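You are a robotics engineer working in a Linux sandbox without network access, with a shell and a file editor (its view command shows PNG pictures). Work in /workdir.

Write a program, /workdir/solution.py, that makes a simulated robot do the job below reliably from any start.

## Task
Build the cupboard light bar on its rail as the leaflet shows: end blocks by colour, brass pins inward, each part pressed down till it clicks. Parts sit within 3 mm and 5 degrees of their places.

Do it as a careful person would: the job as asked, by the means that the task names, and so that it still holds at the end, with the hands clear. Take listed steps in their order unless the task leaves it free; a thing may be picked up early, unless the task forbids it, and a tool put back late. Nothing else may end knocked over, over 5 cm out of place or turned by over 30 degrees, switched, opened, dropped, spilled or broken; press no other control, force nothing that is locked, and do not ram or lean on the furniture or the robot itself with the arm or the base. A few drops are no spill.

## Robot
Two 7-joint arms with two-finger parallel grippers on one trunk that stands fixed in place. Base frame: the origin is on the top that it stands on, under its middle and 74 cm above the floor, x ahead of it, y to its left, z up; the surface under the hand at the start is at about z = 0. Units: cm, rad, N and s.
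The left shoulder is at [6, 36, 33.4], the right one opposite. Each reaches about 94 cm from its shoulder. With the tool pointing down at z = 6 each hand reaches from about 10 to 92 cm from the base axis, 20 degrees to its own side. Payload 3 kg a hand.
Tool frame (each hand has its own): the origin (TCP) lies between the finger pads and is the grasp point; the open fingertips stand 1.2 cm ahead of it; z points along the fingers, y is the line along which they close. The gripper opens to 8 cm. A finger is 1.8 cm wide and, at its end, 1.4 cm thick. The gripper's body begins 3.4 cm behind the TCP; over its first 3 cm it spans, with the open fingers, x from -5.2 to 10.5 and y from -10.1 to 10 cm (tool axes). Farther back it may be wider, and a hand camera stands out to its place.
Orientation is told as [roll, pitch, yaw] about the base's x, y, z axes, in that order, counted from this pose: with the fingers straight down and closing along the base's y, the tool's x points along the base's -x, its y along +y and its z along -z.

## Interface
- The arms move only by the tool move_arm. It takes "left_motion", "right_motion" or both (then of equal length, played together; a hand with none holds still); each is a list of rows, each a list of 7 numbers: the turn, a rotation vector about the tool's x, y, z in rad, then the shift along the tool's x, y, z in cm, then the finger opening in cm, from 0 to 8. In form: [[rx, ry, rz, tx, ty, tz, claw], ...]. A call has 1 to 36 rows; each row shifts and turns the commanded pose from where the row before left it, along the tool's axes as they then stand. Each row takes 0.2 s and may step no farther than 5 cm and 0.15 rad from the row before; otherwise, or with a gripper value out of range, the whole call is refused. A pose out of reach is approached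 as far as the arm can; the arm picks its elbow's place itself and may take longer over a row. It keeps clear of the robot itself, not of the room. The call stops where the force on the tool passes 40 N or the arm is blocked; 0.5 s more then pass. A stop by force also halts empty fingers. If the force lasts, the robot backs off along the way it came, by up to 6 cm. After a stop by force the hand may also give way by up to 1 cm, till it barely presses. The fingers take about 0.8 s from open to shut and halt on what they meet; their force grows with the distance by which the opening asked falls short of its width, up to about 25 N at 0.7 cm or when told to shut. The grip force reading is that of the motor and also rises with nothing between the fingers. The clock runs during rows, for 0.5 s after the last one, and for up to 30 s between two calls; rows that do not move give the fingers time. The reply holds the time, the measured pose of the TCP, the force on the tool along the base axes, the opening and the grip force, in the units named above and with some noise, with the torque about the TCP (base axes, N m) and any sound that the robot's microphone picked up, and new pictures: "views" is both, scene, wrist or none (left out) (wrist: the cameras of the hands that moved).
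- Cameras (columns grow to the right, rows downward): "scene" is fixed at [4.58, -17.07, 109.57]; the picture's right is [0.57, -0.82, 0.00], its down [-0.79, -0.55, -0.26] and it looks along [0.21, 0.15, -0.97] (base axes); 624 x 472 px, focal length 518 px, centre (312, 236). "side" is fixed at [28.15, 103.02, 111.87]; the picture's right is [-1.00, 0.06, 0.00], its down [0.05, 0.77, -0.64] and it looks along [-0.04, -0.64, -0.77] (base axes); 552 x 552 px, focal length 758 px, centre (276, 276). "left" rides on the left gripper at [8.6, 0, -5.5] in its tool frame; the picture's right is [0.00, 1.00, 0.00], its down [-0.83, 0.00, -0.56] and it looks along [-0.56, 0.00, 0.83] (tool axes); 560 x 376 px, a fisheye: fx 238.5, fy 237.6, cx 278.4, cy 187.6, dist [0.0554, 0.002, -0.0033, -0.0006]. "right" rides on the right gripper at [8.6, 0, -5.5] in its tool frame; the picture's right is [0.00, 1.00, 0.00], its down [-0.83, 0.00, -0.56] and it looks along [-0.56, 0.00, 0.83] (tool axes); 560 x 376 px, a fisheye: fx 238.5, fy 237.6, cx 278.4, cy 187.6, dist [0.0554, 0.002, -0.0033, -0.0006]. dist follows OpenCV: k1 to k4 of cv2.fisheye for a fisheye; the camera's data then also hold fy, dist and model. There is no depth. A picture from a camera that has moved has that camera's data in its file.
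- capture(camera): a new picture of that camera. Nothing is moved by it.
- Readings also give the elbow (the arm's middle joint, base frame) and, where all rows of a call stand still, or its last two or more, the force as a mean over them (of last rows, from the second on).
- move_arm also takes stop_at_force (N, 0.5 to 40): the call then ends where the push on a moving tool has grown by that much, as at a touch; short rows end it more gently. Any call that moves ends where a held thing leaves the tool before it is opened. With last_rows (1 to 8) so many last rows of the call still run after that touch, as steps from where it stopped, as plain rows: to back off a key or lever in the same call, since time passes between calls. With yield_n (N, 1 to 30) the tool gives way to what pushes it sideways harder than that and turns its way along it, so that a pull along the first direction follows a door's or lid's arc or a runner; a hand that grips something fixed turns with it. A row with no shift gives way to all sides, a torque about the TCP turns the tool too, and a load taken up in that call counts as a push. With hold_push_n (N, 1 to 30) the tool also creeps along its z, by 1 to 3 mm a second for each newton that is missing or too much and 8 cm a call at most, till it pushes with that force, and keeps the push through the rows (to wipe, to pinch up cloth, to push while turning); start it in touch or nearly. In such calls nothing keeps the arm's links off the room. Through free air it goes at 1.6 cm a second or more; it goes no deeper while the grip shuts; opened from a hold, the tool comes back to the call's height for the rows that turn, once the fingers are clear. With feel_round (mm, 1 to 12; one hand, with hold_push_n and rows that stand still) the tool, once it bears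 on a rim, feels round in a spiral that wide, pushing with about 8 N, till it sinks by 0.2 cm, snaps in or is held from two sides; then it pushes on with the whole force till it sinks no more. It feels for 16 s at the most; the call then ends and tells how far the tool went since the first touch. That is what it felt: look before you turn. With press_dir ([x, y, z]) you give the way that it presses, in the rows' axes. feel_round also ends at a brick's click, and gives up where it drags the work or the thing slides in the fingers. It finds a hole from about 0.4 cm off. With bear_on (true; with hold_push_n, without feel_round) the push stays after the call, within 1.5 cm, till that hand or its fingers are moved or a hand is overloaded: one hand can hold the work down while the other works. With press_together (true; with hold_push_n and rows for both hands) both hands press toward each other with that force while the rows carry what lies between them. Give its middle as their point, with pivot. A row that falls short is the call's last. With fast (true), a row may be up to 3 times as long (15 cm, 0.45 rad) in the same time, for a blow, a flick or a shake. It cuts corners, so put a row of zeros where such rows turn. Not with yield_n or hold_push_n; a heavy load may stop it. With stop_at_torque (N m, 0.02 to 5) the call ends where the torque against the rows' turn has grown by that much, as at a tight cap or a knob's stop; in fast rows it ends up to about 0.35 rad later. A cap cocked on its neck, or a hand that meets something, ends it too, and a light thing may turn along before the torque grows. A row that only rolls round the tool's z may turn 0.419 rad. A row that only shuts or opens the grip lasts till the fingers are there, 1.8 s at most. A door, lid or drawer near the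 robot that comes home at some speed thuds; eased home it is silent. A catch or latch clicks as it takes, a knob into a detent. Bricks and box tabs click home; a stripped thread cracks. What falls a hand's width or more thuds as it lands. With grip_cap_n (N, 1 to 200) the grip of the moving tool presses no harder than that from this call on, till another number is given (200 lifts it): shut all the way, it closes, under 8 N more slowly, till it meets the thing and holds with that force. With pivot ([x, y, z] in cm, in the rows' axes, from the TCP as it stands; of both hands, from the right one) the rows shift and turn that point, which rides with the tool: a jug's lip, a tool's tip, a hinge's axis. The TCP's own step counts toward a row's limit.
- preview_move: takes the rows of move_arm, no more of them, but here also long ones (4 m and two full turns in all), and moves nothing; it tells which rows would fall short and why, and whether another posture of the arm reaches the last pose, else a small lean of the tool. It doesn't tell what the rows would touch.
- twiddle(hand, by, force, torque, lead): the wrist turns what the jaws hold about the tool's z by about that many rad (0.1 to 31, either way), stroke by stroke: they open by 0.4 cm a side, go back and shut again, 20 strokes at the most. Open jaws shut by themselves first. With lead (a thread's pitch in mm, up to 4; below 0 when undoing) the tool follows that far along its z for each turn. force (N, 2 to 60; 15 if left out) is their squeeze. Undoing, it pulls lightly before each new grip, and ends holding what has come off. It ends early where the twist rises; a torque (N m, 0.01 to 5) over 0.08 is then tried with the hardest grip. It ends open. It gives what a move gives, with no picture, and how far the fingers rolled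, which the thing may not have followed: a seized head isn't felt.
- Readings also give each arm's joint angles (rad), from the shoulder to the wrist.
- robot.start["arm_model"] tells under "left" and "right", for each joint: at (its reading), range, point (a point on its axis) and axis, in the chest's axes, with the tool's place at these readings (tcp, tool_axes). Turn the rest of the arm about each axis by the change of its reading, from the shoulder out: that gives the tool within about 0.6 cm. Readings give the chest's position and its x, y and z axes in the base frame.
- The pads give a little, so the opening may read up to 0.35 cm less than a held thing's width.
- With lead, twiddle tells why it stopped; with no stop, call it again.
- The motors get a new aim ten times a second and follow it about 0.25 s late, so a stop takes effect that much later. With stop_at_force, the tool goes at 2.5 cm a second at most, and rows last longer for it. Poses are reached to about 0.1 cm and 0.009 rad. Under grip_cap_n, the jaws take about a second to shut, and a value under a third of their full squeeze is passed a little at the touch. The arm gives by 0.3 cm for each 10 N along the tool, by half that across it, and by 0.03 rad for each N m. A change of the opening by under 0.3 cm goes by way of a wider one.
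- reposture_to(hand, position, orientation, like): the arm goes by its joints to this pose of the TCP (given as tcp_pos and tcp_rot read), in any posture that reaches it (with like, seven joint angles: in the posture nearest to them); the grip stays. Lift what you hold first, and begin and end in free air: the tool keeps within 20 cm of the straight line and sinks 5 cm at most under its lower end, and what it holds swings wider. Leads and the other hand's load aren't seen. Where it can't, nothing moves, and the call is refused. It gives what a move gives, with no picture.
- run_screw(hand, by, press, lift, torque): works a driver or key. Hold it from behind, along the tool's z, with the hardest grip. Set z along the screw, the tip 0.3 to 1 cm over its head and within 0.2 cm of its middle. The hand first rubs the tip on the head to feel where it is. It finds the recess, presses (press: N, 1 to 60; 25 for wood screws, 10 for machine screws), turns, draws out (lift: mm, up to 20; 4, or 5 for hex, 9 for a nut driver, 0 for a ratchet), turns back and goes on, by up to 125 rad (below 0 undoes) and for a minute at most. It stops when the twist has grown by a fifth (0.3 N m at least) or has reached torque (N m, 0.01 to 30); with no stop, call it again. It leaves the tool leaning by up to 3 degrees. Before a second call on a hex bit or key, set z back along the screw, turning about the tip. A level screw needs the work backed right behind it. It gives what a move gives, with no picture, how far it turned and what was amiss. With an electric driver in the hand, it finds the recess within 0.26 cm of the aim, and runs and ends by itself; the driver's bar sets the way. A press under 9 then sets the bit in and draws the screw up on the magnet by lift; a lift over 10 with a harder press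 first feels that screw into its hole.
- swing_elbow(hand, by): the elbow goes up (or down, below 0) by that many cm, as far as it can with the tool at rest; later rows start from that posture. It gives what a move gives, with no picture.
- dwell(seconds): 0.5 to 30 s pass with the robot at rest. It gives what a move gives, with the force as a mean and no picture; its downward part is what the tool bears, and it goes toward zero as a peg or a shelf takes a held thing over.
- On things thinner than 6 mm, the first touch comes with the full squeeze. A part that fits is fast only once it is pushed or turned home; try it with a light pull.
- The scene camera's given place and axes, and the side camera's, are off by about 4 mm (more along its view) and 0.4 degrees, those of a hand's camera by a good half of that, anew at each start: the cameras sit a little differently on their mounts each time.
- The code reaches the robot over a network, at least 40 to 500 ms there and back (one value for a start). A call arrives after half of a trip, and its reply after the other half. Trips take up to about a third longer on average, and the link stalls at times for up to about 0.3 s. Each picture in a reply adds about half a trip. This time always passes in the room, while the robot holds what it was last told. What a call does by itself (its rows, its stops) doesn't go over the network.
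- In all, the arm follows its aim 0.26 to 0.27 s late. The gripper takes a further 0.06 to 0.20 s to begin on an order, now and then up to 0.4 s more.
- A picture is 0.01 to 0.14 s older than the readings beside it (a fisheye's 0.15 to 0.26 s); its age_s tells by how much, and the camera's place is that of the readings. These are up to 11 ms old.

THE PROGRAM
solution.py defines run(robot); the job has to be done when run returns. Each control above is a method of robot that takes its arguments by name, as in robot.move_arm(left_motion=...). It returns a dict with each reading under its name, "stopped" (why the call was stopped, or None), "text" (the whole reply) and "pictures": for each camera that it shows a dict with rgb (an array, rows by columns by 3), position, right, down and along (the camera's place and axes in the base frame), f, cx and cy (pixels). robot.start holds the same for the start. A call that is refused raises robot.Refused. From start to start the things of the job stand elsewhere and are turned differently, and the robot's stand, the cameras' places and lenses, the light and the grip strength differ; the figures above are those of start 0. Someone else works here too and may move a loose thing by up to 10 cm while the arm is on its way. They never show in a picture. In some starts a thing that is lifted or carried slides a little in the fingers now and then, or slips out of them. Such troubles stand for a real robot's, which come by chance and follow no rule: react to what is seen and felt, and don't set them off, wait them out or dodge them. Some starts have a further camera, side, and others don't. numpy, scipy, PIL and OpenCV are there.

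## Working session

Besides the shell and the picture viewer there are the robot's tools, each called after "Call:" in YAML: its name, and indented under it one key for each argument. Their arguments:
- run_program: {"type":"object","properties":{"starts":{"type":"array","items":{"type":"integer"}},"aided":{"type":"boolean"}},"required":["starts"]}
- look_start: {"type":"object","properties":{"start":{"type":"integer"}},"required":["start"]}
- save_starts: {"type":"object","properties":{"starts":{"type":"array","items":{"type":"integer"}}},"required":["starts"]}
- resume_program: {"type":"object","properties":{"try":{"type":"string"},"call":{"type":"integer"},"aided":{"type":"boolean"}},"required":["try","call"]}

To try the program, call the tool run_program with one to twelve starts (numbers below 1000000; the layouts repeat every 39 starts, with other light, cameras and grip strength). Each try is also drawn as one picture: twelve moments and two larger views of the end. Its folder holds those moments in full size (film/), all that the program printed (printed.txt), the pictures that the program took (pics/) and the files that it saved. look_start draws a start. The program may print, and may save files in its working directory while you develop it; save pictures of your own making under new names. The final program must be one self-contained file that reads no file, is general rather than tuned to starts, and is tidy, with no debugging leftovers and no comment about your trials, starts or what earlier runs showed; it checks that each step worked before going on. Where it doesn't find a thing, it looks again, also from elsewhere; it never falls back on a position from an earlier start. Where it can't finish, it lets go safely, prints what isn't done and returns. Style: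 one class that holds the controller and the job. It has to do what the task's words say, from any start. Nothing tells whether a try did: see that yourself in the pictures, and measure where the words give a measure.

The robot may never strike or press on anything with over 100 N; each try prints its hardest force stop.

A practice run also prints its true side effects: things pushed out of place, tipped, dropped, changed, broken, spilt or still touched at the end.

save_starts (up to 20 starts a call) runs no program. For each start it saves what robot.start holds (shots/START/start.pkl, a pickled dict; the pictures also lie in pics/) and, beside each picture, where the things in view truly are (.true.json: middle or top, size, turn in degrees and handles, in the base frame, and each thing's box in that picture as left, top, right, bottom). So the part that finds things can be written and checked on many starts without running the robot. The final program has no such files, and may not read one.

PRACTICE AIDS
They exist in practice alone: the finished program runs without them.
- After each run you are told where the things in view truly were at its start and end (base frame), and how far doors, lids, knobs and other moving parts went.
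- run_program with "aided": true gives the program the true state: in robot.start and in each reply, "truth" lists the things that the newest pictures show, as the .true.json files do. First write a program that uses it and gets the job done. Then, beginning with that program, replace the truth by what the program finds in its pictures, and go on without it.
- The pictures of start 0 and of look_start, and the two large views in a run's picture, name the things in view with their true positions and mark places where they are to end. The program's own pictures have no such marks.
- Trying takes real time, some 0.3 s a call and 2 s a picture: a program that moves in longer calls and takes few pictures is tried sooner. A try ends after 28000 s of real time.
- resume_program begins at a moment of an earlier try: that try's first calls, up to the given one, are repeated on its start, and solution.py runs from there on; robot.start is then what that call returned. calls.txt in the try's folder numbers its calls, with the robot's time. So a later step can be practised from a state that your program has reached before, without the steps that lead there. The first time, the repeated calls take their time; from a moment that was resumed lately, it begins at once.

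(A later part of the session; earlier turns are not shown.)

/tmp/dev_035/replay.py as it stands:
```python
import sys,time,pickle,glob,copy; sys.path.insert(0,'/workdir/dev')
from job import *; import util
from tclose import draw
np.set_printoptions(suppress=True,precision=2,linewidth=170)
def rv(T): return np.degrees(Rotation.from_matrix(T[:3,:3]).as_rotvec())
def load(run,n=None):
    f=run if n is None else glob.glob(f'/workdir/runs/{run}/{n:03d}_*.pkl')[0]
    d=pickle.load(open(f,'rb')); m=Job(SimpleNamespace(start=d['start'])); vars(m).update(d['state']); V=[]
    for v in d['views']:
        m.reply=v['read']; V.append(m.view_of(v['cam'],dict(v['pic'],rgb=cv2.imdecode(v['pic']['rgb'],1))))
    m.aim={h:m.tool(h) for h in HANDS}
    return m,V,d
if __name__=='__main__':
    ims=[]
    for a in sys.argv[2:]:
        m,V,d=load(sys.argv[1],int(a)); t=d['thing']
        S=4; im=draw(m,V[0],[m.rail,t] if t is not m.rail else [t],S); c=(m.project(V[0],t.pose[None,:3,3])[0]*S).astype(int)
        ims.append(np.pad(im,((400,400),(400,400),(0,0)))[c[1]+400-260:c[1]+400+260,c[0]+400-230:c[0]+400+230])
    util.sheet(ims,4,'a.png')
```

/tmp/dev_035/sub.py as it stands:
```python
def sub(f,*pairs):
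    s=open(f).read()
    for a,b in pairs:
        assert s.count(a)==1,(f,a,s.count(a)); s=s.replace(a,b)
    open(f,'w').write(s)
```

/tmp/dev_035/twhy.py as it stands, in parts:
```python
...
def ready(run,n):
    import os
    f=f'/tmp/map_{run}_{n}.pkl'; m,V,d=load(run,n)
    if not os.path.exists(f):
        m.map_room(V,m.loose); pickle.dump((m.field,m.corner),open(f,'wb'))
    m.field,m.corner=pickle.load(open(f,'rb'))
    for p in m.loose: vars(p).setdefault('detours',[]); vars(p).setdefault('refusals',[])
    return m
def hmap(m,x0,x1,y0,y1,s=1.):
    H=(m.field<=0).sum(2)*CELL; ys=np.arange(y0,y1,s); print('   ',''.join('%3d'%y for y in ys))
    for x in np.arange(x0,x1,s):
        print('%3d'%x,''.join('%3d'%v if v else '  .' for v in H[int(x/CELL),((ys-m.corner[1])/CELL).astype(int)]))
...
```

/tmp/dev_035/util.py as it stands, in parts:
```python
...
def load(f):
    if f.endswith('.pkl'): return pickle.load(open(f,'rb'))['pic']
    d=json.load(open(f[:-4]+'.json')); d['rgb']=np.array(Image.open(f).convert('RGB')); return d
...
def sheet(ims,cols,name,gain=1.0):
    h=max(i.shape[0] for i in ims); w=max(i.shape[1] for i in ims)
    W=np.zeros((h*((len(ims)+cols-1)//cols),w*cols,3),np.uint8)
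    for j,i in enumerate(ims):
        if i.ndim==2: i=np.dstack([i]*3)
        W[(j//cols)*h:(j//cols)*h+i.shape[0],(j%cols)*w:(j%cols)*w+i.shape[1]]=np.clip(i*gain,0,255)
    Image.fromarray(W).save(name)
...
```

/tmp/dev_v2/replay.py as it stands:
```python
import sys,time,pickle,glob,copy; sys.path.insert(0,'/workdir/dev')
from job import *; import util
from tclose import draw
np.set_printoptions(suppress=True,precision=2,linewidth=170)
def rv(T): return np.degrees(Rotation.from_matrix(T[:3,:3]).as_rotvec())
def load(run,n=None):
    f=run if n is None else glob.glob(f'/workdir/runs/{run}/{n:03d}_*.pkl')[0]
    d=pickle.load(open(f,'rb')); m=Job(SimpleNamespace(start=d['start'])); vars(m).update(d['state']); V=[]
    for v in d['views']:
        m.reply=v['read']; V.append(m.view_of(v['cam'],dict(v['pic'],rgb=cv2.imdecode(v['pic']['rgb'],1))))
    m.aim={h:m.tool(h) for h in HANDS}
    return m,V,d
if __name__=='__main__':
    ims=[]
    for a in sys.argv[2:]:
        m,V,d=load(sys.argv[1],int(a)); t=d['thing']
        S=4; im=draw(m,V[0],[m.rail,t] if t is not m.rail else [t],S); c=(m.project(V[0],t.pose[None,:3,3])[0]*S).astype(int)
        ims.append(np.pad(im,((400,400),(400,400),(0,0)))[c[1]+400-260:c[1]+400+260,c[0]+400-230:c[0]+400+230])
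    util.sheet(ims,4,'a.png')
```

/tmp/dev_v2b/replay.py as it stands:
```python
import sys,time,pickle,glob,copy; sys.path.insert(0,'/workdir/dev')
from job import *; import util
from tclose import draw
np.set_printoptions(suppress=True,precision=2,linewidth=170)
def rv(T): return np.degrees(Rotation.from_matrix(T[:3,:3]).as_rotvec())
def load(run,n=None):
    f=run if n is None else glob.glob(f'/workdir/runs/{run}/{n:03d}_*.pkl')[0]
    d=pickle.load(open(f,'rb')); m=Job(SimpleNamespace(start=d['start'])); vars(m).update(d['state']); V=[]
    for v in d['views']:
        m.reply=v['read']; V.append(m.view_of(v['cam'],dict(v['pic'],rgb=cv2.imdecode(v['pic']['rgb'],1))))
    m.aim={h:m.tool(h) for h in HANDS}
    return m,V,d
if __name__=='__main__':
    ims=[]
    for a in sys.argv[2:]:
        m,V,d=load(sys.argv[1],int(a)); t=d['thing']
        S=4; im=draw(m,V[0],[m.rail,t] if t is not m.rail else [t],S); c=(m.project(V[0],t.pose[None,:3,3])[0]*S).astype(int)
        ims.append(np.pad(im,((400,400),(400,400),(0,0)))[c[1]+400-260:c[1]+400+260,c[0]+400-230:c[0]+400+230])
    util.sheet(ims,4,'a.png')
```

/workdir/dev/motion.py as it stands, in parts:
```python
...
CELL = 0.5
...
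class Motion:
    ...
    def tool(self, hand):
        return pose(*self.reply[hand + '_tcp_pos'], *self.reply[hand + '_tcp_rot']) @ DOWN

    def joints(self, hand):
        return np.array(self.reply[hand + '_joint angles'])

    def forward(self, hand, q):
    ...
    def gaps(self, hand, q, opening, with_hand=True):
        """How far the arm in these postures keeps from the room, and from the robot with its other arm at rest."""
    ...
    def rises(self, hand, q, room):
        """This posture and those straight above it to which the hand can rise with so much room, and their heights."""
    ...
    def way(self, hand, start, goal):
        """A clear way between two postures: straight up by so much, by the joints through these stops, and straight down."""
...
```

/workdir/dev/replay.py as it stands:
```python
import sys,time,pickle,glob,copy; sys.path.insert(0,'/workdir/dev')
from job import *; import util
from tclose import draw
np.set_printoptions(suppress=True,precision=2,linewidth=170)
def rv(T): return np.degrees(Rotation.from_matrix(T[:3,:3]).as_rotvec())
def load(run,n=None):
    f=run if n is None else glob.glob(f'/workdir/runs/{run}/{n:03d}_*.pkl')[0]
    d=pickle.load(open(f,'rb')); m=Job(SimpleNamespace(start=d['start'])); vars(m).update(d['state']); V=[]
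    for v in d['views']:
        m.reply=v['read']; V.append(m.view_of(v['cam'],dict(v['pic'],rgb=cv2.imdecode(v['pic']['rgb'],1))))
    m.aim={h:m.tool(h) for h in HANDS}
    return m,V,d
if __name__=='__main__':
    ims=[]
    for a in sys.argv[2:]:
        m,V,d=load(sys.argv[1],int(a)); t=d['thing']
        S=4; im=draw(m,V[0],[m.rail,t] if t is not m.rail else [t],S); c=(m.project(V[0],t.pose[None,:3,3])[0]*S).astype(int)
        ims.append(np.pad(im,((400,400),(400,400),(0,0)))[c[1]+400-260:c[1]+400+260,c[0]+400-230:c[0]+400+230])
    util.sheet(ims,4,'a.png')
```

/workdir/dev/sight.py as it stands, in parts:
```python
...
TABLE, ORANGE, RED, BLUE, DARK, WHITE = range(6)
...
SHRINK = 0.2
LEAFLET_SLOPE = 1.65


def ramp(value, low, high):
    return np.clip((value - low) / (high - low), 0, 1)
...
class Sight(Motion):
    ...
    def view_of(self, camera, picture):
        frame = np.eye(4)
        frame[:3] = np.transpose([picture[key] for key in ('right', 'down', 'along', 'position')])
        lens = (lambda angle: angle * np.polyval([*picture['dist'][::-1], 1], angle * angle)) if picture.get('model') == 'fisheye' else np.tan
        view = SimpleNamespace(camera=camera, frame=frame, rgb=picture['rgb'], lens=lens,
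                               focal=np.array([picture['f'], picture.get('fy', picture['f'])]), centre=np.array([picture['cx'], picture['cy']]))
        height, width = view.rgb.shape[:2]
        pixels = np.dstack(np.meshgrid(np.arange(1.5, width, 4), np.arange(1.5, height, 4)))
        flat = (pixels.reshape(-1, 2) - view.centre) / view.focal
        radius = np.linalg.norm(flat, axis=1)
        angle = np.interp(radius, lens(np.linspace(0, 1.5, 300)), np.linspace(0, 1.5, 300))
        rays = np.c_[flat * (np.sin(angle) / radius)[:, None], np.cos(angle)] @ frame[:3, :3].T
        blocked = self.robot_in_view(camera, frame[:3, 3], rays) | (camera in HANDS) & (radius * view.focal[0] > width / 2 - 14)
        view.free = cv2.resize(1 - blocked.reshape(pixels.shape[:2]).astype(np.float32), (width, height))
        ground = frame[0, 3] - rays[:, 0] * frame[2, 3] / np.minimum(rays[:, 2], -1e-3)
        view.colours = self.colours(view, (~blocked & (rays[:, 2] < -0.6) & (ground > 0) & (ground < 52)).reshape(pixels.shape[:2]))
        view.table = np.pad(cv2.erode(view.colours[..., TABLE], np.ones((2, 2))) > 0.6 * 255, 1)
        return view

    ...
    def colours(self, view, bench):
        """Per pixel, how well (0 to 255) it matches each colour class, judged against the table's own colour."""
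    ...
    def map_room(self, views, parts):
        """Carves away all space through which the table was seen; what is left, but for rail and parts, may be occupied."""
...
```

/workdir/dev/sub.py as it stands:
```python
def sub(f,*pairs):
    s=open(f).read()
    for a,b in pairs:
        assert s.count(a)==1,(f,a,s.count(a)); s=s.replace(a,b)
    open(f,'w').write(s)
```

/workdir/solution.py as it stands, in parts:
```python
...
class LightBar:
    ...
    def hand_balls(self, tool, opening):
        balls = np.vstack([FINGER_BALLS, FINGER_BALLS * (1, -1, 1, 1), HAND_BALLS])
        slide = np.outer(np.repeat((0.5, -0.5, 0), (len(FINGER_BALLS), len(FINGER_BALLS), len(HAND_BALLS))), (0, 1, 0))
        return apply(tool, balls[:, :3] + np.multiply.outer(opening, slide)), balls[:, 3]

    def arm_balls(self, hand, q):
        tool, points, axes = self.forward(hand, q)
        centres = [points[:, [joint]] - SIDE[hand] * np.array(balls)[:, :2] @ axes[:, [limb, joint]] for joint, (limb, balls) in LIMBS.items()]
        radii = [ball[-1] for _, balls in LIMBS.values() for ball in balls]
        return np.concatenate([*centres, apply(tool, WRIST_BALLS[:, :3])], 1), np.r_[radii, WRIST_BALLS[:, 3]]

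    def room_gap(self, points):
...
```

```bash
cd /workdir/dev; cat > t23.py <<'E'
from twhy import *
m=ready('037_start23',22)
hmap(m,36,66,40,76,1.5)
print(m.joints('left'),m.joints('right'),m.tool('left')[:3,3],m.tool('right')[:3,3])
goal=np.array([-1.6,.3,1.2,2.8,2.3,-.3,-.8])
m.opening['left']=0
for seed in range(6):
  m.random=np.random.default_rng(seed)
  for start in (m.joints('left'),m.arms['left'].rest):
    w=m.way('left',start,goal)
    if not w: print('none'); continue
    up,stops,down=w; print(up,down,len(stops))
    q=start
    if up: 
        ups,l=m.rises('left',start,0.3); q=ups[list(l).index(up)]
    for s in stops:
        line=np.linspace(q,s,300); r=m.gaps('left',line,0)[0]; r30=m.gaps('left',np.linspace(q,s,30),0)[0]; T=m.forward('left',line)[0][:,:3,3]
        print('   ',s,'min %.1f (30: %.1f)'%(r.min(),r30.min()),T[r.argmin()],'nearest to stop %.1f'%np.linalg.norm(T-(55.6,57,25.6),axis=1).min(),'len %.0f'%np.linalg.norm(np.diff(T,axis=0),axis=1).sum())
        q=s
E
python t23.py
```

```text
     40 41 43 44 46 47 49 50 52 53 55 56 58 59 61 62 64 65 67 68 70 71 73 74
 36   .  .  .  .  .  .  .  .  .  .  .  . 19 20 12 20 29 29 28 29 15 23 28 29
 37   .  .  .  .  .  .  .  .  .  .  .  . 17 21 11 29 29 29 29 25 23 19 26 29
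 39   .  .  .  .  .  .  .  .  .  .  .  . 11 16  9 27 29 29 29 29 22 15 24 29
 40   .  .  .  .  .  .  .  .  .  .  .  .  8 12  7 18 20 23 25 27 27 12 15 25
 42   .  .  .  .  .  .  .  .  .  .  .  .  4  4  4  7 10 13 15 19 21 13  8 14
 43   .  .  .  .  .  .  .  .  .  .  .  .  2  2  2  2  2  3  6 10 11 10  5  5
 45   .  .  .  .  .  .  .  .  .  .  .  .  .  1  0  0  1  1  1  1  3  7  5  3
 46   .  .  .  .  .  .  .  .  .  .  .  .  .  .  .  .  .  .  .  .  .  .  3  2
 48   .  .  .  .  .  .  .  .  .  .  .  .  .  .  .  .  .  .  .  .  .  .  .  0
 49   .  .  .  .  .  .  .  .  .  .  .  .  .  .  .  .  .  .  .  .  .  .  .  .
 51   .  .  .  .  .  .  .  .  .  .  .  .  .  .  .  .  .  .  .  .  .  .  .  .
 52   .  .  .  .  .  .  .  .  .  .  .  .  .  .  .  .  .  .  .  .  .  .  .  .
 54   .  .  .  .  .  .  .  .  .  .  .  .  .  .  .  .  .  .  .  .  .  .  .  .
 55   .  .  .  .  .  .  .  .  .  .  .  .  .  .  .  .  .  .  .  .  .  .  .  .
 57   .  .  .  .  .  .  .  .  .  .  .  .  .  .  .  .  .  .  .  .  .  .  .  .
 58   .  .  .  .  .  .  .  .  .  .  .  .  .  .  .  .  .  .  .  .  .  .  .  .
 60   .  .  .  .  .  .  .  .  .  .  .  .  .  .  .  .  .  .  .  .  .  .  .  .
 61  29  .  .  .  .  .  .  .  .  .  .  .  .  .  .  .  .  .  .  .  .  .  .  .
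 63  29 29  .  .  .  .  .  .  .  .  .  .  .  .  .  .  .  .  .  .  .  .  .  .
 64  29 29 29 29 29 29 29  9  9  8 29 29 29  8 29 29 29 29 29 29 29 29 29 29
[-0.53 -0.82  0.    2.22  0.    1.74 -0.53] [ 0.56 -0.28 -0.01  2.32  0.19  1.4  -2.64] [30.01 50.03 55.03] [ 37.74 -11.91  33.78]
0 0.0 3
    [ 0.67 -0.82  0.    2.22  0.    1.74 -0.67] min 13.8 (30: 13.8) [27.74 18.7  55.  ] nearest to stop 39.3 len 33
    [-1.16  0.43  2.09  2.54  2.27 -0.16 -1.13] min 6.1 (30: 6.1) [40.79 -4.85 23.37] nearest to stop 55.7 len 57
    [-1.6  0.3  1.2  2.8  2.3 -0.3 -0.8] min 1.7 (30: 1.7) [25.49 48.79  7.39] nearest to stop 31.1 len 54
0 0.0 3
    [ 0.67 -0.82  0.    2.22  0.    1.74 -0.66] min 13.8 (30: 13.8) [27.74 18.7  55.  ] nearest to stop 39.3 len 33
    [-1.53  0.31  1.75  2.94  1.79  0.11 -0.54] min 3.0 (30: 3.0) [41.25 20.19 11.86] nearest to stop 39.9 len 64
    [-1.6  0.3  1.2  2.8  2.3 -0.3 -0.8] min 1.7 (30: 1.7) [25.49 48.79  7.39] nearest to stop 33.9 len 23
0 0.0 3
    [ 0.07 -0.82  0.    2.22  0.    1.74 -0.67] min 16.4 (30: 16.4) [33.71 34.   55.  ] nearest to stop 39.3 len 17
    [-1.17  0.44  2.12  2.94  1.84 -0.48 -0.12] min 3.6 (30: 3.6) [45.28 11.93 19.73] nearest to stop 41.6 len 68
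    [-1.6  0.3  1.2  2.8  2.3 -0.3 -0.8] min 1.7 (30: 1.7) [25.49 48.79  7.39] nearest to stop 35.0 len 31
0 0.0 2
    [-1.52 -0.06  2.31  2.84  2.26  0.76 -0.23] min 3.4 (30: 3.4) [43.88 15.27 18.87] nearest to stop 30.1 len 75
    [-1.6  0.3  1.2  2.8  2.3 -0.3 -0.8] min 1.7 (30: 1.7) [25.49 48.79  7.39] nearest to stop 31.6 len 51
0 0.0 3
    [ 0.67 -0.82  0.    2.22  0.    1.74 -0.67] min 13.8 (30: 13.8) [27.74 18.7  55.  ] nearest to stop 39.3 len 33
    [-1.46  0.98  1.91  2.84  1.95  0.67 -0.36] min 5.0 (30: 5.1) [31.16  4.73 21.86] nearest to stop 55.5 len 61
    [-1.6  0.3  1.2  2.8  2.3 -0.3 -0.8] min 1.7 (30: 1.7) [25.49 48.79  7.39] nearest to stop 34.8 len 61
0 0.0 3
    [ 0.67 -0.82  0.    2.22  0.    1.74 -0.66] min 13.8 (30: 13.8) [27.74 18.7  55.  ] nearest to stop 39.3 len 33
    [-1.46  0.63  1.92  2.94  2.02  0.04 -0.74] min 5.0 (30: 5.0) [37.65  7.42 16.41] nearest to stop 49.2 len 59
    [-1.6  0.3  1.2  2.8  2.3 -0.3 -0.8] min 1.7 (30: 1.7) [25.49 48.79  7.39] nearest to stop 35.6 len 35
0 0.0 3
    [ 0.07 -0.82  0.    2.22  0.    1.74 -0.67] min 16.4 (30: 16.4) [33.71 34.   55.  ] nearest to stop 39.3 len 17
    [-1.22  0.16  2.    2.79  2.16  0.27 -0.64] min 4.2 (30: 4.2) [43.28  8.2  21.06] nearest to stop 43.2 len 62
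    [-1.6  0.3  1.2  2.8  2.3 -0.3 -0.8] min 1.7 (30: 1.7) [25.49 48.79  7.39] nearest to stop 32.5 len 45
0 0.0 3
    [-0.32 -1.17 -0.13  2.58  0.46  1.25 -0.13] min 18.2 (30: 18.2) [33.71 41.36 55.93] nearest to stop 38.9 len 10
    [-0.83 -0.02  0.96  2.81  2.12 -0.19 -0.71] min 4.1 (30: 4.3) [49.3  44.54 25.83] nearest to stop 13.9 len 60
    [-1.6  0.3  1.2  2.8  2.3 -0.3 -0.8] min 1.7 (30: 1.7) [25.49 48.79  7.39] nearest to stop 27.7 len 13
0 0.0 3
    [ 0.67 -0.82  0.    2.22  0.    1.74 -0.67] min 13.8 (30: 13.8) [27.74 18.7  55.  ] nearest to stop 39.3 len 33
    [-1.47  0.09  1.91  2.94  2.07 -0.07 -0.8 ] min 3.4 (30: 3.5) [43.61 13.97 17.7 ] nearest to stop 38.5 len 74
    [-1.6  0.3  1.2  2.8  2.3 -0.3 -0.8] min 1.7 (30: 1.7) [25.49 48.79  7.39] nearest to stop 33.9 len 19
0 0.0 3
    [ 0.07 -0.82  0.    2.22  0.    1.74 -0.66] min 16.4 (30: 16.4) [33.71 34.   55.  ] nearest to stop 39.3 len 17
    [-1.52  0.52  2.36  2.9   2.38  0.43 -1.17] min 4.5 (30: 4.5) [39.53  8.09 22.02] nearest to stop 42.5 len 63
    [-1.6  0.3  1.2  2.8  2.3 -0.3 -0.8] min 1.7 (30: 1.7) [25.49 48.79  7.39] nearest to stop 34.6 len 54
0 0.0 3
    [-0.29 -0.85 -0.26  2.4   0.37  1.01 -0.65] min 19.2 (30: 19.2) [40.97 53.55 57.62] nearest to stop 35.4 len 12
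    [-1.21 -0.37  1.71  2.63  2.76 -0.48 -0.42] min 3.3 (30: 3.7) [52.85 39.46 32.8 ] nearest to stop 18.9 len 66
    [-1.6  0.3  1.2  2.8  2.3 -0.3 -0.8] min 1.7 (30: 1.7) [25.49 48.79  7.39] nearest to stop 28.0 len 22
0 0.0 3
    [ 0.67 -0.82  0.    2.22  0.    1.74 -0.66] min 13.8 (30: 13.8) [27.74 18.7  55.  ] nearest to stop 39.3 len 33
    [-1.03  0.02  1.67  2.94  1.95 -0.48 -0.58] min 4.4 (30: 4.5) [44.52 18.96 17.46] nearest to stop 33.6 len 77
    [-1.6  0.3  1.2  2.8  2.3 -0.3 -0.8] min 1.7 (30: 1.7) [25.49 48.79  7.39] nearest to stop 32.9 len 16
```

```bash
cd /workdir/runs/037_start23; ls film; cd /workdir/dev; python -c "
import cv2,glob,util,numpy as np
from PIL import Image
fs=sorted(glob.glob('/workdir/runs/037_start23/film/*.png'))
util.sheet([np.array(Image.open(f).convert('RGB')) for f in (fs[0],fs[6])],2,'a.png')"
```

```text
00_0s.png
01_50s.png
02_117s.png
03_191s.png
04_300s.png
05_461s.png
06_706s.png
07_835s.png
08_1033s.png
09_1276s.png
10_1548s.png
11_1911s.png
```

View /workdir/dev/a.png

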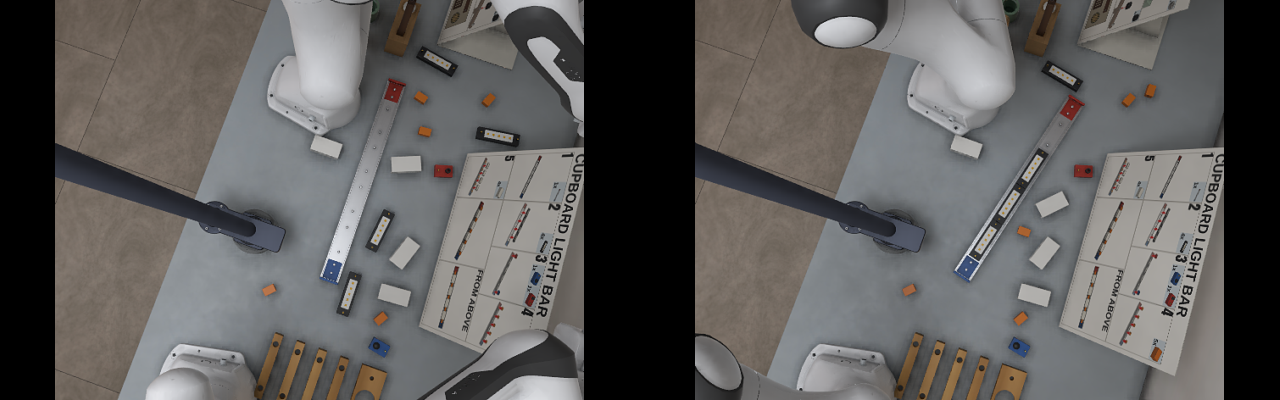

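```bash
cd /workdir/dev; cat peek.py; cp ../solution.py /tmp/solution_037.py; cat > joints.py <<'E'
def run(robot):
    r = robot.start
    print(r['time'], r['left_joint angles'], r['left_tcp_pos'], r['left_tcp_rot'], r['right_joint angles'], r.get('stopped'))
    print([l for l in r['text'].split('\n') if not l.startswith(('left_', 'right_', 'chest'))])
E
python build.py joints.py
```

```text
def run(robot):
    print({k: v for k, v in robot.start.items() if 'left' in k or k == 'time'})
1702 lines
```

Call:
resume_program:
  try: "037_start23"
  call: 392

```text
start 23: the program ran to its end; ended at 776 s after 0 calls; force stops 0; side effects: none; picture: runs/038_start23/film.png
truly, at the start (base frame, cm): light rail middle [19.6, 20.1, 0.6], turned -90.0 degrees; lamp module middle [46.4, 40.3, 1.1], turned -173.0 degrees; lamp module middle [27.1, 53.3, 1.1], turned 169.0 degrees; lamp module middle [27.1, 9.8, 1.1], turned -98.0 degrees; lamp module middle [25.0, -6.2, 1.1], turned -90.0 degrees; power block middle [36.7, 28.0, 1.1], turned -164.0 degrees; sensor block middle [35.2, -15.1, 1.1], turned 170.0 degrees; link piece middle [41.7, 48.1, 0.7], turned -112.0 degrees; link piece middle [29.6, 35.6, 0.7], turned -176.0 degrees; link piece middle [7.5, -11.4, 0.7], turned -134.0 degrees; link piece middle [33.5, -9.0, 0.7], turned -121.0 degrees; link piece middle [26.2, 43.3, 0.7], turned -16.0 degrees; opal cover middle [27.8, 26.5, 1.2], turned 22.0 degrees; opal cover middle [8.9, 24.3, 1.2], turned -1.0 degrees; opal cover middle [33.9, 6.8, 1.2], turned -109.0 degrees; opal cover middle [34.6, -3.0, 1.2], turned -176.0 degrees
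truly, at the end (base frame, cm): light rail middle [23.9, 19.8, 0.6], turned -104.0 degrees; lamp module middle [25.2, 24.9, 2.2], turned -104.0 degrees; lamp module middle [24.8, 48.6, 1.1], turned 167.0 degrees; lamp module middle [22.7, 15.0, 1.6], turned -104.0 degrees; lamp module middle [20.3, 5.2, 1.6], turned -104.0 degrees; power block middle [36.7, 28.0, 1.1], turned -164.0 degrees; sensor block middle [35.2, -15.1, 1.1], turned 170.0 degrees; link piece middle [41.7, 48.1, 0.7], turned -112.0 degrees; link piece middle [28.0, 10.0, 0.7], turned -180.0 degrees; link piece middle [7.5, -11.4, 0.7], turned -134.0 degrees; link piece middle [33.5, -9.0, 0.7], turned -121.0 degrees; link piece middle [45.9, 52.0, 0.7], turned -90.0 degrees; opal cover middle [32.0, 18.0, 1.2], turned 45.0 degrees; opal cover middle [8.9, 24.3, 1.2], turned -1.0 degrees; opal cover middle [33.9, 6.8, 1.2], turned -109.0 degrees; opal cover middle [34.6, -3.0, 1.2], turned -176.0 degrees
776.3 [-1.452, -0.195, 0.965, 2.407, 1.74, 0.586, -1.11] [57.0, 59.22, 31.7] [-0.845, -0.557, 1.037] [-0.51, -0.82, -0.01, 2.22, -0.005, 1.74, -0.517] None
['time: 776.3']
```

Call:
resume_program:
  try: "037_start23"
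  call: 393

```text
start 23: the program ran to its end; ended at 778 s after 0 calls; force stops 1, the hardest at 40 N; side effects: none; picture: runs/039_start23/film.png
truly, at the start (base frame, cm): light rail middle [19.6, 20.1, 0.6], turned -90.0 degrees; lamp module middle [46.4, 40.3, 1.1], turned -173.0 degrees; lamp module middle [27.1, 53.3, 1.1], turned 169.0 degrees; lamp module middle [27.1, 9.8, 1.1], turned -98.0 degrees; lamp module middle [25.0, -6.2, 1.1], turned -90.0 degrees; power block middle [36.7, 28.0, 1.1], turned -164.0 degrees; sensor block middle [35.2, -15.1, 1.1], turned 170.0 degrees; link piece middle [41.7, 48.1, 0.7], turned -112.0 degrees; link piece middle [29.6, 35.6, 0.7], turned -176.0 degrees; link piece middle [7.5, -11.4, 0.7], turned -134.0 degrees; link piece middle [33.5, -9.0, 0.7], turned -121.0 degrees; link piece middle [26.2, 43.3, 0.7], turned -16.0 degrees; opal cover middle [27.8, 26.5, 1.2], turned 22.0 degrees; opal cover middle [8.9, 24.3, 1.2], turned -1.0 degrees; opal cover middle [33.9, 6.8, 1.2], turned -109.0 degrees; opal cover middle [34.6, -3.0, 1.2], turned -176.0 degrees
truly, at the end (base frame, cm): light rail middle [23.9, 19.8, 0.6], turned -104.0 degrees; lamp module middle [25.2, 24.9, 2.2], turned -104.0 degrees; lamp module middle [24.8, 48.6, 1.1], turned 167.0 degrees; lamp module middle [22.7, 15.0, 1.6], turned -104.0 degrees; lamp module middle [20.3, 5.2, 1.6], turned -104.0 degrees; power block middle [36.7, 28.0, 1.1], turned -164.0 degrees; sensor block middle [35.2, -15.1, 1.1], turned 170.0 degrees; link piece middle [41.7, 48.1, 0.7], turned -112.0 degrees; link piece middle [28.0, 10.0, 0.7], turned -180.0 degrees; link piece middle [7.5, -11.4, 0.7], turned -134.0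 degrees; link piece middle [33.5, -9.0, 0.7], turned -121.0 degrees; link piece middle [45.9, 52.0, 0.7], turned -90.0 degrees; opal cover middle [32.0, 18.0, 1.2], turned 45.0 degrees; opal cover middle [8.9, 24.3, 1.2], turned -1.0 degrees; opal cover middle [33.9, 6.8, 1.2], turned -109.0 degrees; opal cover middle [34.6, -3.0, 1.2], turned -176.0 degrees
777.7 [-1.531, -0.098, 1.147, 2.447, 1.887, 0.394, -1.11] [55.62, 57.08, 25.73] [-0.798, -0.43, 1.159] [-0.51, -0.82, -0.01, 2.22, -0.005, 1.74, -0.517] stopped (left hand): the force on the tool passed its limit at 40 N (the readings are from after the stop); the commanded pose is now the measured one
['time: 777.7', 'stops so far: 1, the hardest at 40 N', 'stopped (left hand): the force on the tool passed its limit at 40 N (the readings are from after the stop); the commanded pose is now the measured one']
```

```bash
cd /workdir/dev; cp /tmp/solution_037.py ../solution.py; cat > t23.py <<'E'
from twhy import *
m=ready('037_start23',22)
a=np.array([-1.452, -0.195, 0.965, 2.407, 1.74, 0.586, -1.11]); b=np.array([-1.531, -0.098, 1.147, 2.447, 1.887, 0.394, -1.11])
for f in (0,.5,1,1.2,1.5,2):
    q=a+f*(b-a); T=m.forward('left',q[None])[0]; c,r=m.hand_balls(T,0); g=m.room_gap(c)[0]-r; C,R=m.arm_balls('left',q[None]); G=m.room_gap(C)[0]-R
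    print(f,T[0,:3,3],'hand %.1f'%g.min(),g.argmin(),c[0,g.argmin()],'arm %.1f'%G[2:12].min(),G[2:12].argmin()+2,C[0,G[2:12].argmin()+2],R[G[2:12].argmin()+2])
print(m.wall); q=b; T=m.forward('left',q[None])[0]; c,r=m.hand_balls(T,0); print(np.c_[c[0],r,m.room_gap(c)[0]-r]); C,R=m.arm_balls('left',q[None]); print(np.c_[C[0],R,m.room_gap(C)[0]-R])
hmap(m,24,46,54,90,1.5)
E
python t23.py
```

```text
0 [56.99 59.27 31.69] hand 3.0 30 [44.34 63.89 35.64] arm 11.8 11 [41.19 52.7  46.29] 5.5
0.5 [56.46 58.34 28.56] hand 0.3 30 [43.68 62.22 32.88] arm 9.7 11 [41.83 51.37 44.16] 5.5
1 [55.58 57.1  25.67] hand -1.2 30 [42.78 60.3  30.48] arm 7.8 11 [42.28 49.89 42.31] 5.5
1.2 [55.14 56.52 24.6 ] hand -1.4 30 [42.37 59.46 29.63] arm 7.2 11 [42.41 49.27 41.66] 5.5
1.5 [54.39 55.56 23.09] hand -1.7 30 [41.7  58.14 28.49] arm 6.3 11 [42.55 48.29 40.78] 5.5
2 [52.93 53.75 20.87] hand -2.0 30 [40.45 55.8  26.96] arm 5.7 11 [42.67 46.6  39.56] 5.5
65.5
[[55.71 57.73 25.02  0.75  7.29]
 [55.49 57.23 24.77  0.75  7.51]
 [54.62 57.56 25.59  1.    8.13]
 [53.02 57.98 26.16  1.2   9.53]
 [56.44 56.96 25.93  0.75  6.56]
 [56.22 56.46 25.68  0.75  6.78]
 [55.46 56.67 26.63  1.    7.29]
 [54.59 56.32 28.11  1.2   7.96]
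 [55.55 52.73 34.43  2.2   6.65]
 [54.15 54.23 32.67  2.2   7.59]
 [52.74 55.72 30.92  2.2   8.82]
 [51.33 57.21 29.16  2.2   8.01]
 [49.93 58.71 27.41  2.2   6.04]
 [48.52 60.2  25.65  2.2   3.85]
 [47.12 61.69 23.9   2.2   2.2 ]
 [52.77 53.13 36.07  2.7   8.67]
 [50.82 55.2  33.63  2.7   7.46]
 [48.86 57.28 31.2   2.7   5.21]
 [46.91 59.35 28.76  2.7   3.13]
 [44.96 61.43 26.32  2.7   0.1 ]
 [57.72 52.93 35.02  0.85  5.89]
 [47.83 63.44 22.66  0.85  3.8 ]
 [56.85 50.93 34.02  0.85  6.9 ]
 [46.96 61.44 21.66  0.85  3.87]
 [52.68 60.29 30.71  1.8   8.98]
 [51.37 60.33 31.79  1.8   7.98]
 [47.53 49.27 26.52  1.6   8.75]
 [46.81 50.04 25.61  1.6   7.69]
 [47.4  52.68 28.46  1.2   6.87]
 [48.3  54.43 37.37  3.6   4.77]
 [42.78 60.3  30.48  3.6  -1.23]
 [45.54 57.36 33.93  4.5   0.45]
 [40.91 57.48 37.74  4.6   4.14]
 [36.28 57.6  41.55  4.6   7.95]]
[[-0.11 36.1  34.88  8.6  15.03]
 [12.09 35.62 34.88  8.6  11.23]
 [ 5.94 34.63 47.32  6.5  16.12]
 [ 5.9  33.66 57.27  6.5  21.77]
 [11.46 41.07 65.67  6.8  29.87]
 [15.59 30.92 64.69  6.8  28.89]
 [24.98 40.79 63.74  6.5  28.24]
 [29.16 42.99 58.57  6.   23.57]
 [35.82 47.53 57.08  5.   23.08]
 [42.25 51.63 53.85  4.6  18.65]
 [46.46 53.64 47.28  5.   13.28]
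 [42.28 49.89 42.31  5.5   7.81]
 [53.3  53.92 34.02  5.    5.68]
 [47.05 60.56 26.21  5.   -0.26]
 [48.03 50.56 26.15  3.    6.71]
 [44.77 57.38 34.56  6.   -0.44]
 [40.14 57.5  38.37  5.    4.37]
 [36.28 57.6  41.55  5.    7.55]]
     54 55 57 58 60 61 63 64 66 67 69 70 72 73 75 76 78 79 81 82 84 85 87 88
 24   .  .  .  .  .  .  .  .  .  .  .  .  .  .  .  .  .  .  .  .  .  .  .  .
 25   .  .  .  .  .  .  .  .  .  .  .  2  .  .  2  2  .  3  3  7  6  6  6  6
 27   .  .  .  3  4  4  4  4  4  4  4  4  5  5  5  5  7 11 11 10 10  9  9  8
 28   .  .  .  6  6  6  7  7  7  7  7  7  7  7 27 28 29 28 29 29 28 26 24 22
 30   .  .  .  8  9  9  9  9  9 10 10 29 29 28 28 23 28 29 29 29 29 27 26 24
 31   .  .  . 11 11 11 12 12 14 29 18 28 29 29 26 29 23 28 29 29 29 29 28 27
 33   .  .  . 14 14 16 16 16 29 29 17 26 29 29 29 26 29 22 28 29 29 29 29 29
 34   .  .  . 16 17 18 18 29 29 29 29 22 27 29 29 29 26 23 25 28 29 29 29 29
 36   .  .  . 19 20 20 20 29 29 28 27 17 27 28 29 28 24 27 28 27 27 29 29 29
 37   .  .  . 18 21 22 29 29 29 29 25 12 22 28 29 29 29 24 29 21 26 28 29 29
 39   .  .  . 12 16 22 29 26 29 29 29 21 19 24 29 29 28 23 26 28 25 26 27 29
 40   .  .  .  8 12 13 18 21 23 25 27 20 13 20 27 28 28 28 28 24 26 20 27 27
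 42   .  .  .  4  4  4  8 12 14 18 19 21  6  9 17 23 24 25 26 21 24 18 17 24
 43   .  .  .  2  2  2  2  3  5  9 10 12 10  4  7 15 17 19 20 17 17 14 14 15
 45   .  .  .  1  1  0  1  0  1  1  1  7  7  3  3  9 11 12 13 13 13  8 12 10
```

View /workdir/runs/039_start23/film/11_778s.png

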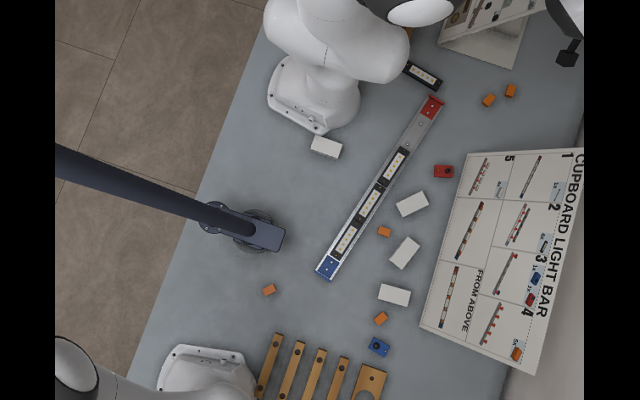

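```bash
cd /workdir/dev; cat > t23.py <<'E'
from twhy import *
m,V,d=load('037_start23',22); m2,V2,d2=load('037_start23',15)
print(len(V2)); E=V2[-12:]
m.map_room(V+E,m.loose)
a=np.array([-1.452, -0.195, 0.965, 2.407, 1.74, 0.586, -1.11]); b=np.array([-1.531, -0.098, 1.147, 2.447, 1.887, 0.394, -1.11])
print(m.gaps('left',np.array([a+f*(b-a) for f in (0,.5,1,1.2,1.5,2)]),0)[0])
hmap(m,24,46,54,90,1.5)
ims=[]
for y in (60,62,64,67,70):
    s=(m.field[:,int((y-m.corner[1])/CELL)]<=0).T[::-1,40:110]; ims.append(cv2.resize(np.pad(s,1,constant_values=1).astype(np.uint8)*255,None,fx=4,fy=4,interpolation=0))
m.map_room(V,m.loose)
for y in (60,62,64,67,70):
    s=(m.field[:,int((y-m.corner[1])/CELL)]<=0).T[::-1,40:110]; ims.append(cv2.resize(np.pad(s,1,constant_values=1).astype(np.uint8)*255,None,fx=4,fy=4,interpolation=0))
util.sheet(ims,5,'a.png')
util.sheet([np.where(v.table[1:-1,1:-1,None],v.rgb*(1,.6,1),v.rgb) for v in E[:6]],3,'b.png')
E
python t23.py
```

```text
26
[ 3.04  0.28 -1.02 -0.81 -0.13  0.14]
     54 55 57 58 60 61 63 64 66 67 69 70 72 73 75 76 78 79 81 82 84 85 87 88
 24   .  .  .  .  .  .  .  .  .  .  .  .  .  .  .  .  .  .  .  .  .  .  .  .
 25   .  .  .  .  .  .  .  .  .  .  .  .  .  .  .  .  .  .  .  .  .  .  .  .
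 27   .  .  .  3  4  4  4  4  4  4  4  4  4  4  5  4  4  5  5  5  4  4  4  5
 28   .  .  .  6  6  6  7  7  7  7  7  7  7  7  8  8  7  7  8  8  8  8  8  8
 30   .  .  .  8  9  9  9  9  9 10 10 11 11 11 11 11 11 11 11 11 11 11 10 10
 31   .  .  . 11 11 11 12 12 14 14 14 14 14 14 14 14 14 14 13 13 13 13 13 26
 33   .  .  . 14 14 15 16 16 17 17 16 16 17 17 17 17 16 15 25 29 29 29 29 27
 34   .  .  . 16 16 16 17 19 19 20 20 14 23 29 29 25 24 15 22 27 29 29 29 29
 36   .  .  . 19 20 15 14 27 25 27 24 12 19 21 27 25 24 23 23 21 27 29 28 28
 37   .  .  . 17 18 14 29 23 21 24 23 11 15 26 28 27 21 22 27 16 22 28 29 29
 39   .  .  . 11  9  9 29 26 29 24 29 21  9 16 28 29 28 23 20 19 12 20 26 29
 40   .  .  .  6  5  7 16 18 22 25 23 20  6  9 20 25 25 26 27 20 19 10 18 23
 42   .  .  .  4  2  4  6  9 12 13 17 18  6  6  6 13 21 19 19 14 13 13 11 13
 43   .  .  .  2  0  2  2  3  5  5  5  6  5  2  4  5 11 13 10  9  9 10  6  7
 45   .  .  .  .  .  0  0  0  0  0  0  1  1  1  1  1  5  8  7  8  8  8  8  4
```

View /workdir/dev/a.png

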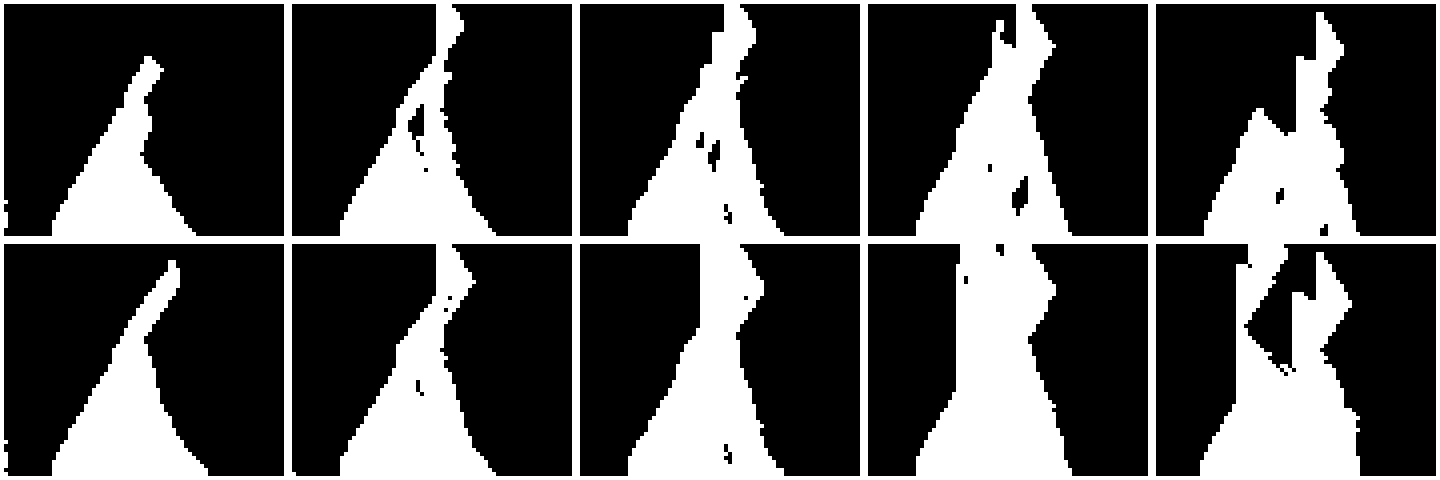

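View /workdir/dev/b.png

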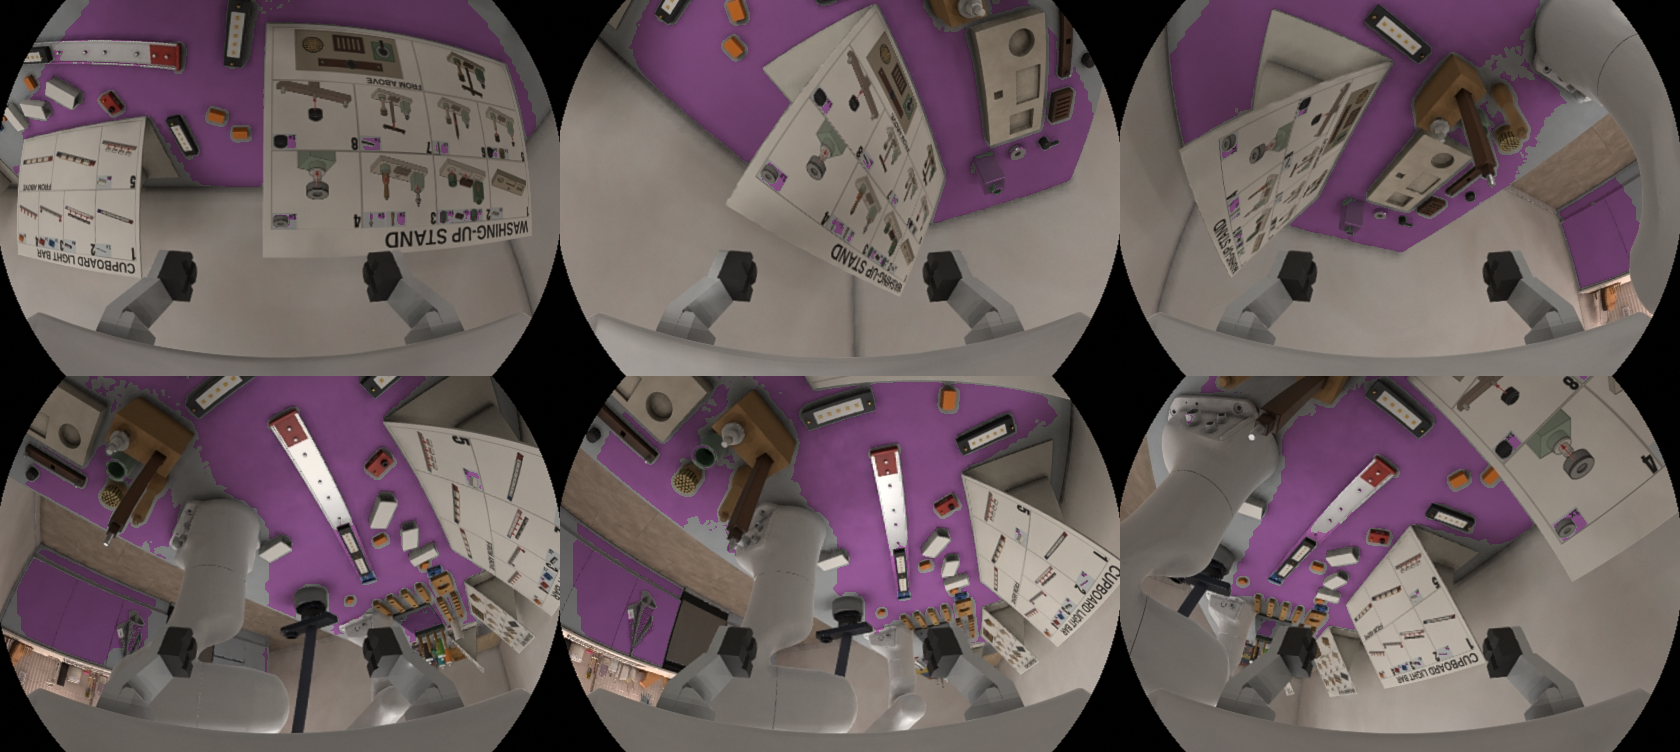

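```bash
cd /workdir/dev; cp -r /workdir/dev /tmp/dev_037; cat > ed.py <<'E'
from sub import sub
sub('sight.py',
("""        view.table = np.pad(cv2.erode(view.colours[..., TABLE], np.ones((2, 2))) > 0.6 * 255, 1)
""","""        patches = ndimage.label(np.pad(cv2.erode(view.colours[..., TABLE], np.ones((2, 2))) > 0.6 * 255, 1))[0]
        view.table = (patches > 0) & (np.bincount(patches.ravel()) > SMALLEST_PATCH)[patches]
"""),
("LEAFLET_SLOPE = 1.65\n","LEAFLET_SLOPE = 1.65\n# A smaller patch of the table's colour, in pixels, may be print on a leaflet.\nSMALLEST_PATCH = 700\n"))
E
python ed.py; python t23.py
```

```text
26
[ 3.04  0.28 -1.35 -1.61 -1.73 -1.48]
     54 55 57 58 60 61 63 64 66 67 69 70 72 73 75 76 78 79 81 82 84 85 87 88
 24   .  .  .  .  .  .  .  .  .  .  .  .  .  .  .  .  .  .  .  .  .  .  .  .
 25   .  .  .  .  .  .  .  .  .  .  .  .  .  .  .  .  .  .  .  .  .  .  .  .
 27   .  .  .  3  4  4  4  4  4  4  4  4  4  4  5  4  4  5  5  5  4  4  4  5
 28   .  .  .  6  6  6  7  7  7  7  7  7  7  7  8  8  7  7  8  8  8  8  8  8
 30   .  .  .  8  9  9  9  9  9 10 10 11 11 11 11 11 11 11 11 11 11 11 10 10
 31   .  .  . 11 11 11 12 12 14 14 14 14 14 14 14 14 14 14 13 13 13 13 13 26
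 33   .  .  . 14 14 15 16 16 17 17 17 17 17 17 17 17 16 29 29 29 29 29 29 29
 34   .  .  . 16 17 18 18 20 20 20 20 29 29 29 29 29 29 29 29 29 29 29 29 29
 36   .  .  . 19 20 20 20 29 29 29 29 29 29 29 29 29 29 29 29 29 29 29 29 29
 37   .  .  . 17 22 22 29 29 29 29 29 29 29 29 29 29 29 29 29 29 29 29 29 29
 39   .  .  . 13 17 23 29 29 29 29 29 29 29 29 29 29 29 29 29 29 29 29 29 29
 40   .  .  .  8 13 16 20 21 23 25 27 27 28 28 28 28 28 28 28 28 28 28 28 28
 42   .  .  .  4  4  6  8 10 12 13 17 18 19 18 19 20 22 22 23 22 21 22 22 23
 43   .  .  .  2  2  2  2  3  5  5  5  7 11 13 13 13 13 14 14 14 14 15 15 15
 45   .  .  .  .  0  0  0  0  0  0  0  1  1  4  8 11 10 10  9  8  8  9  9  9
```

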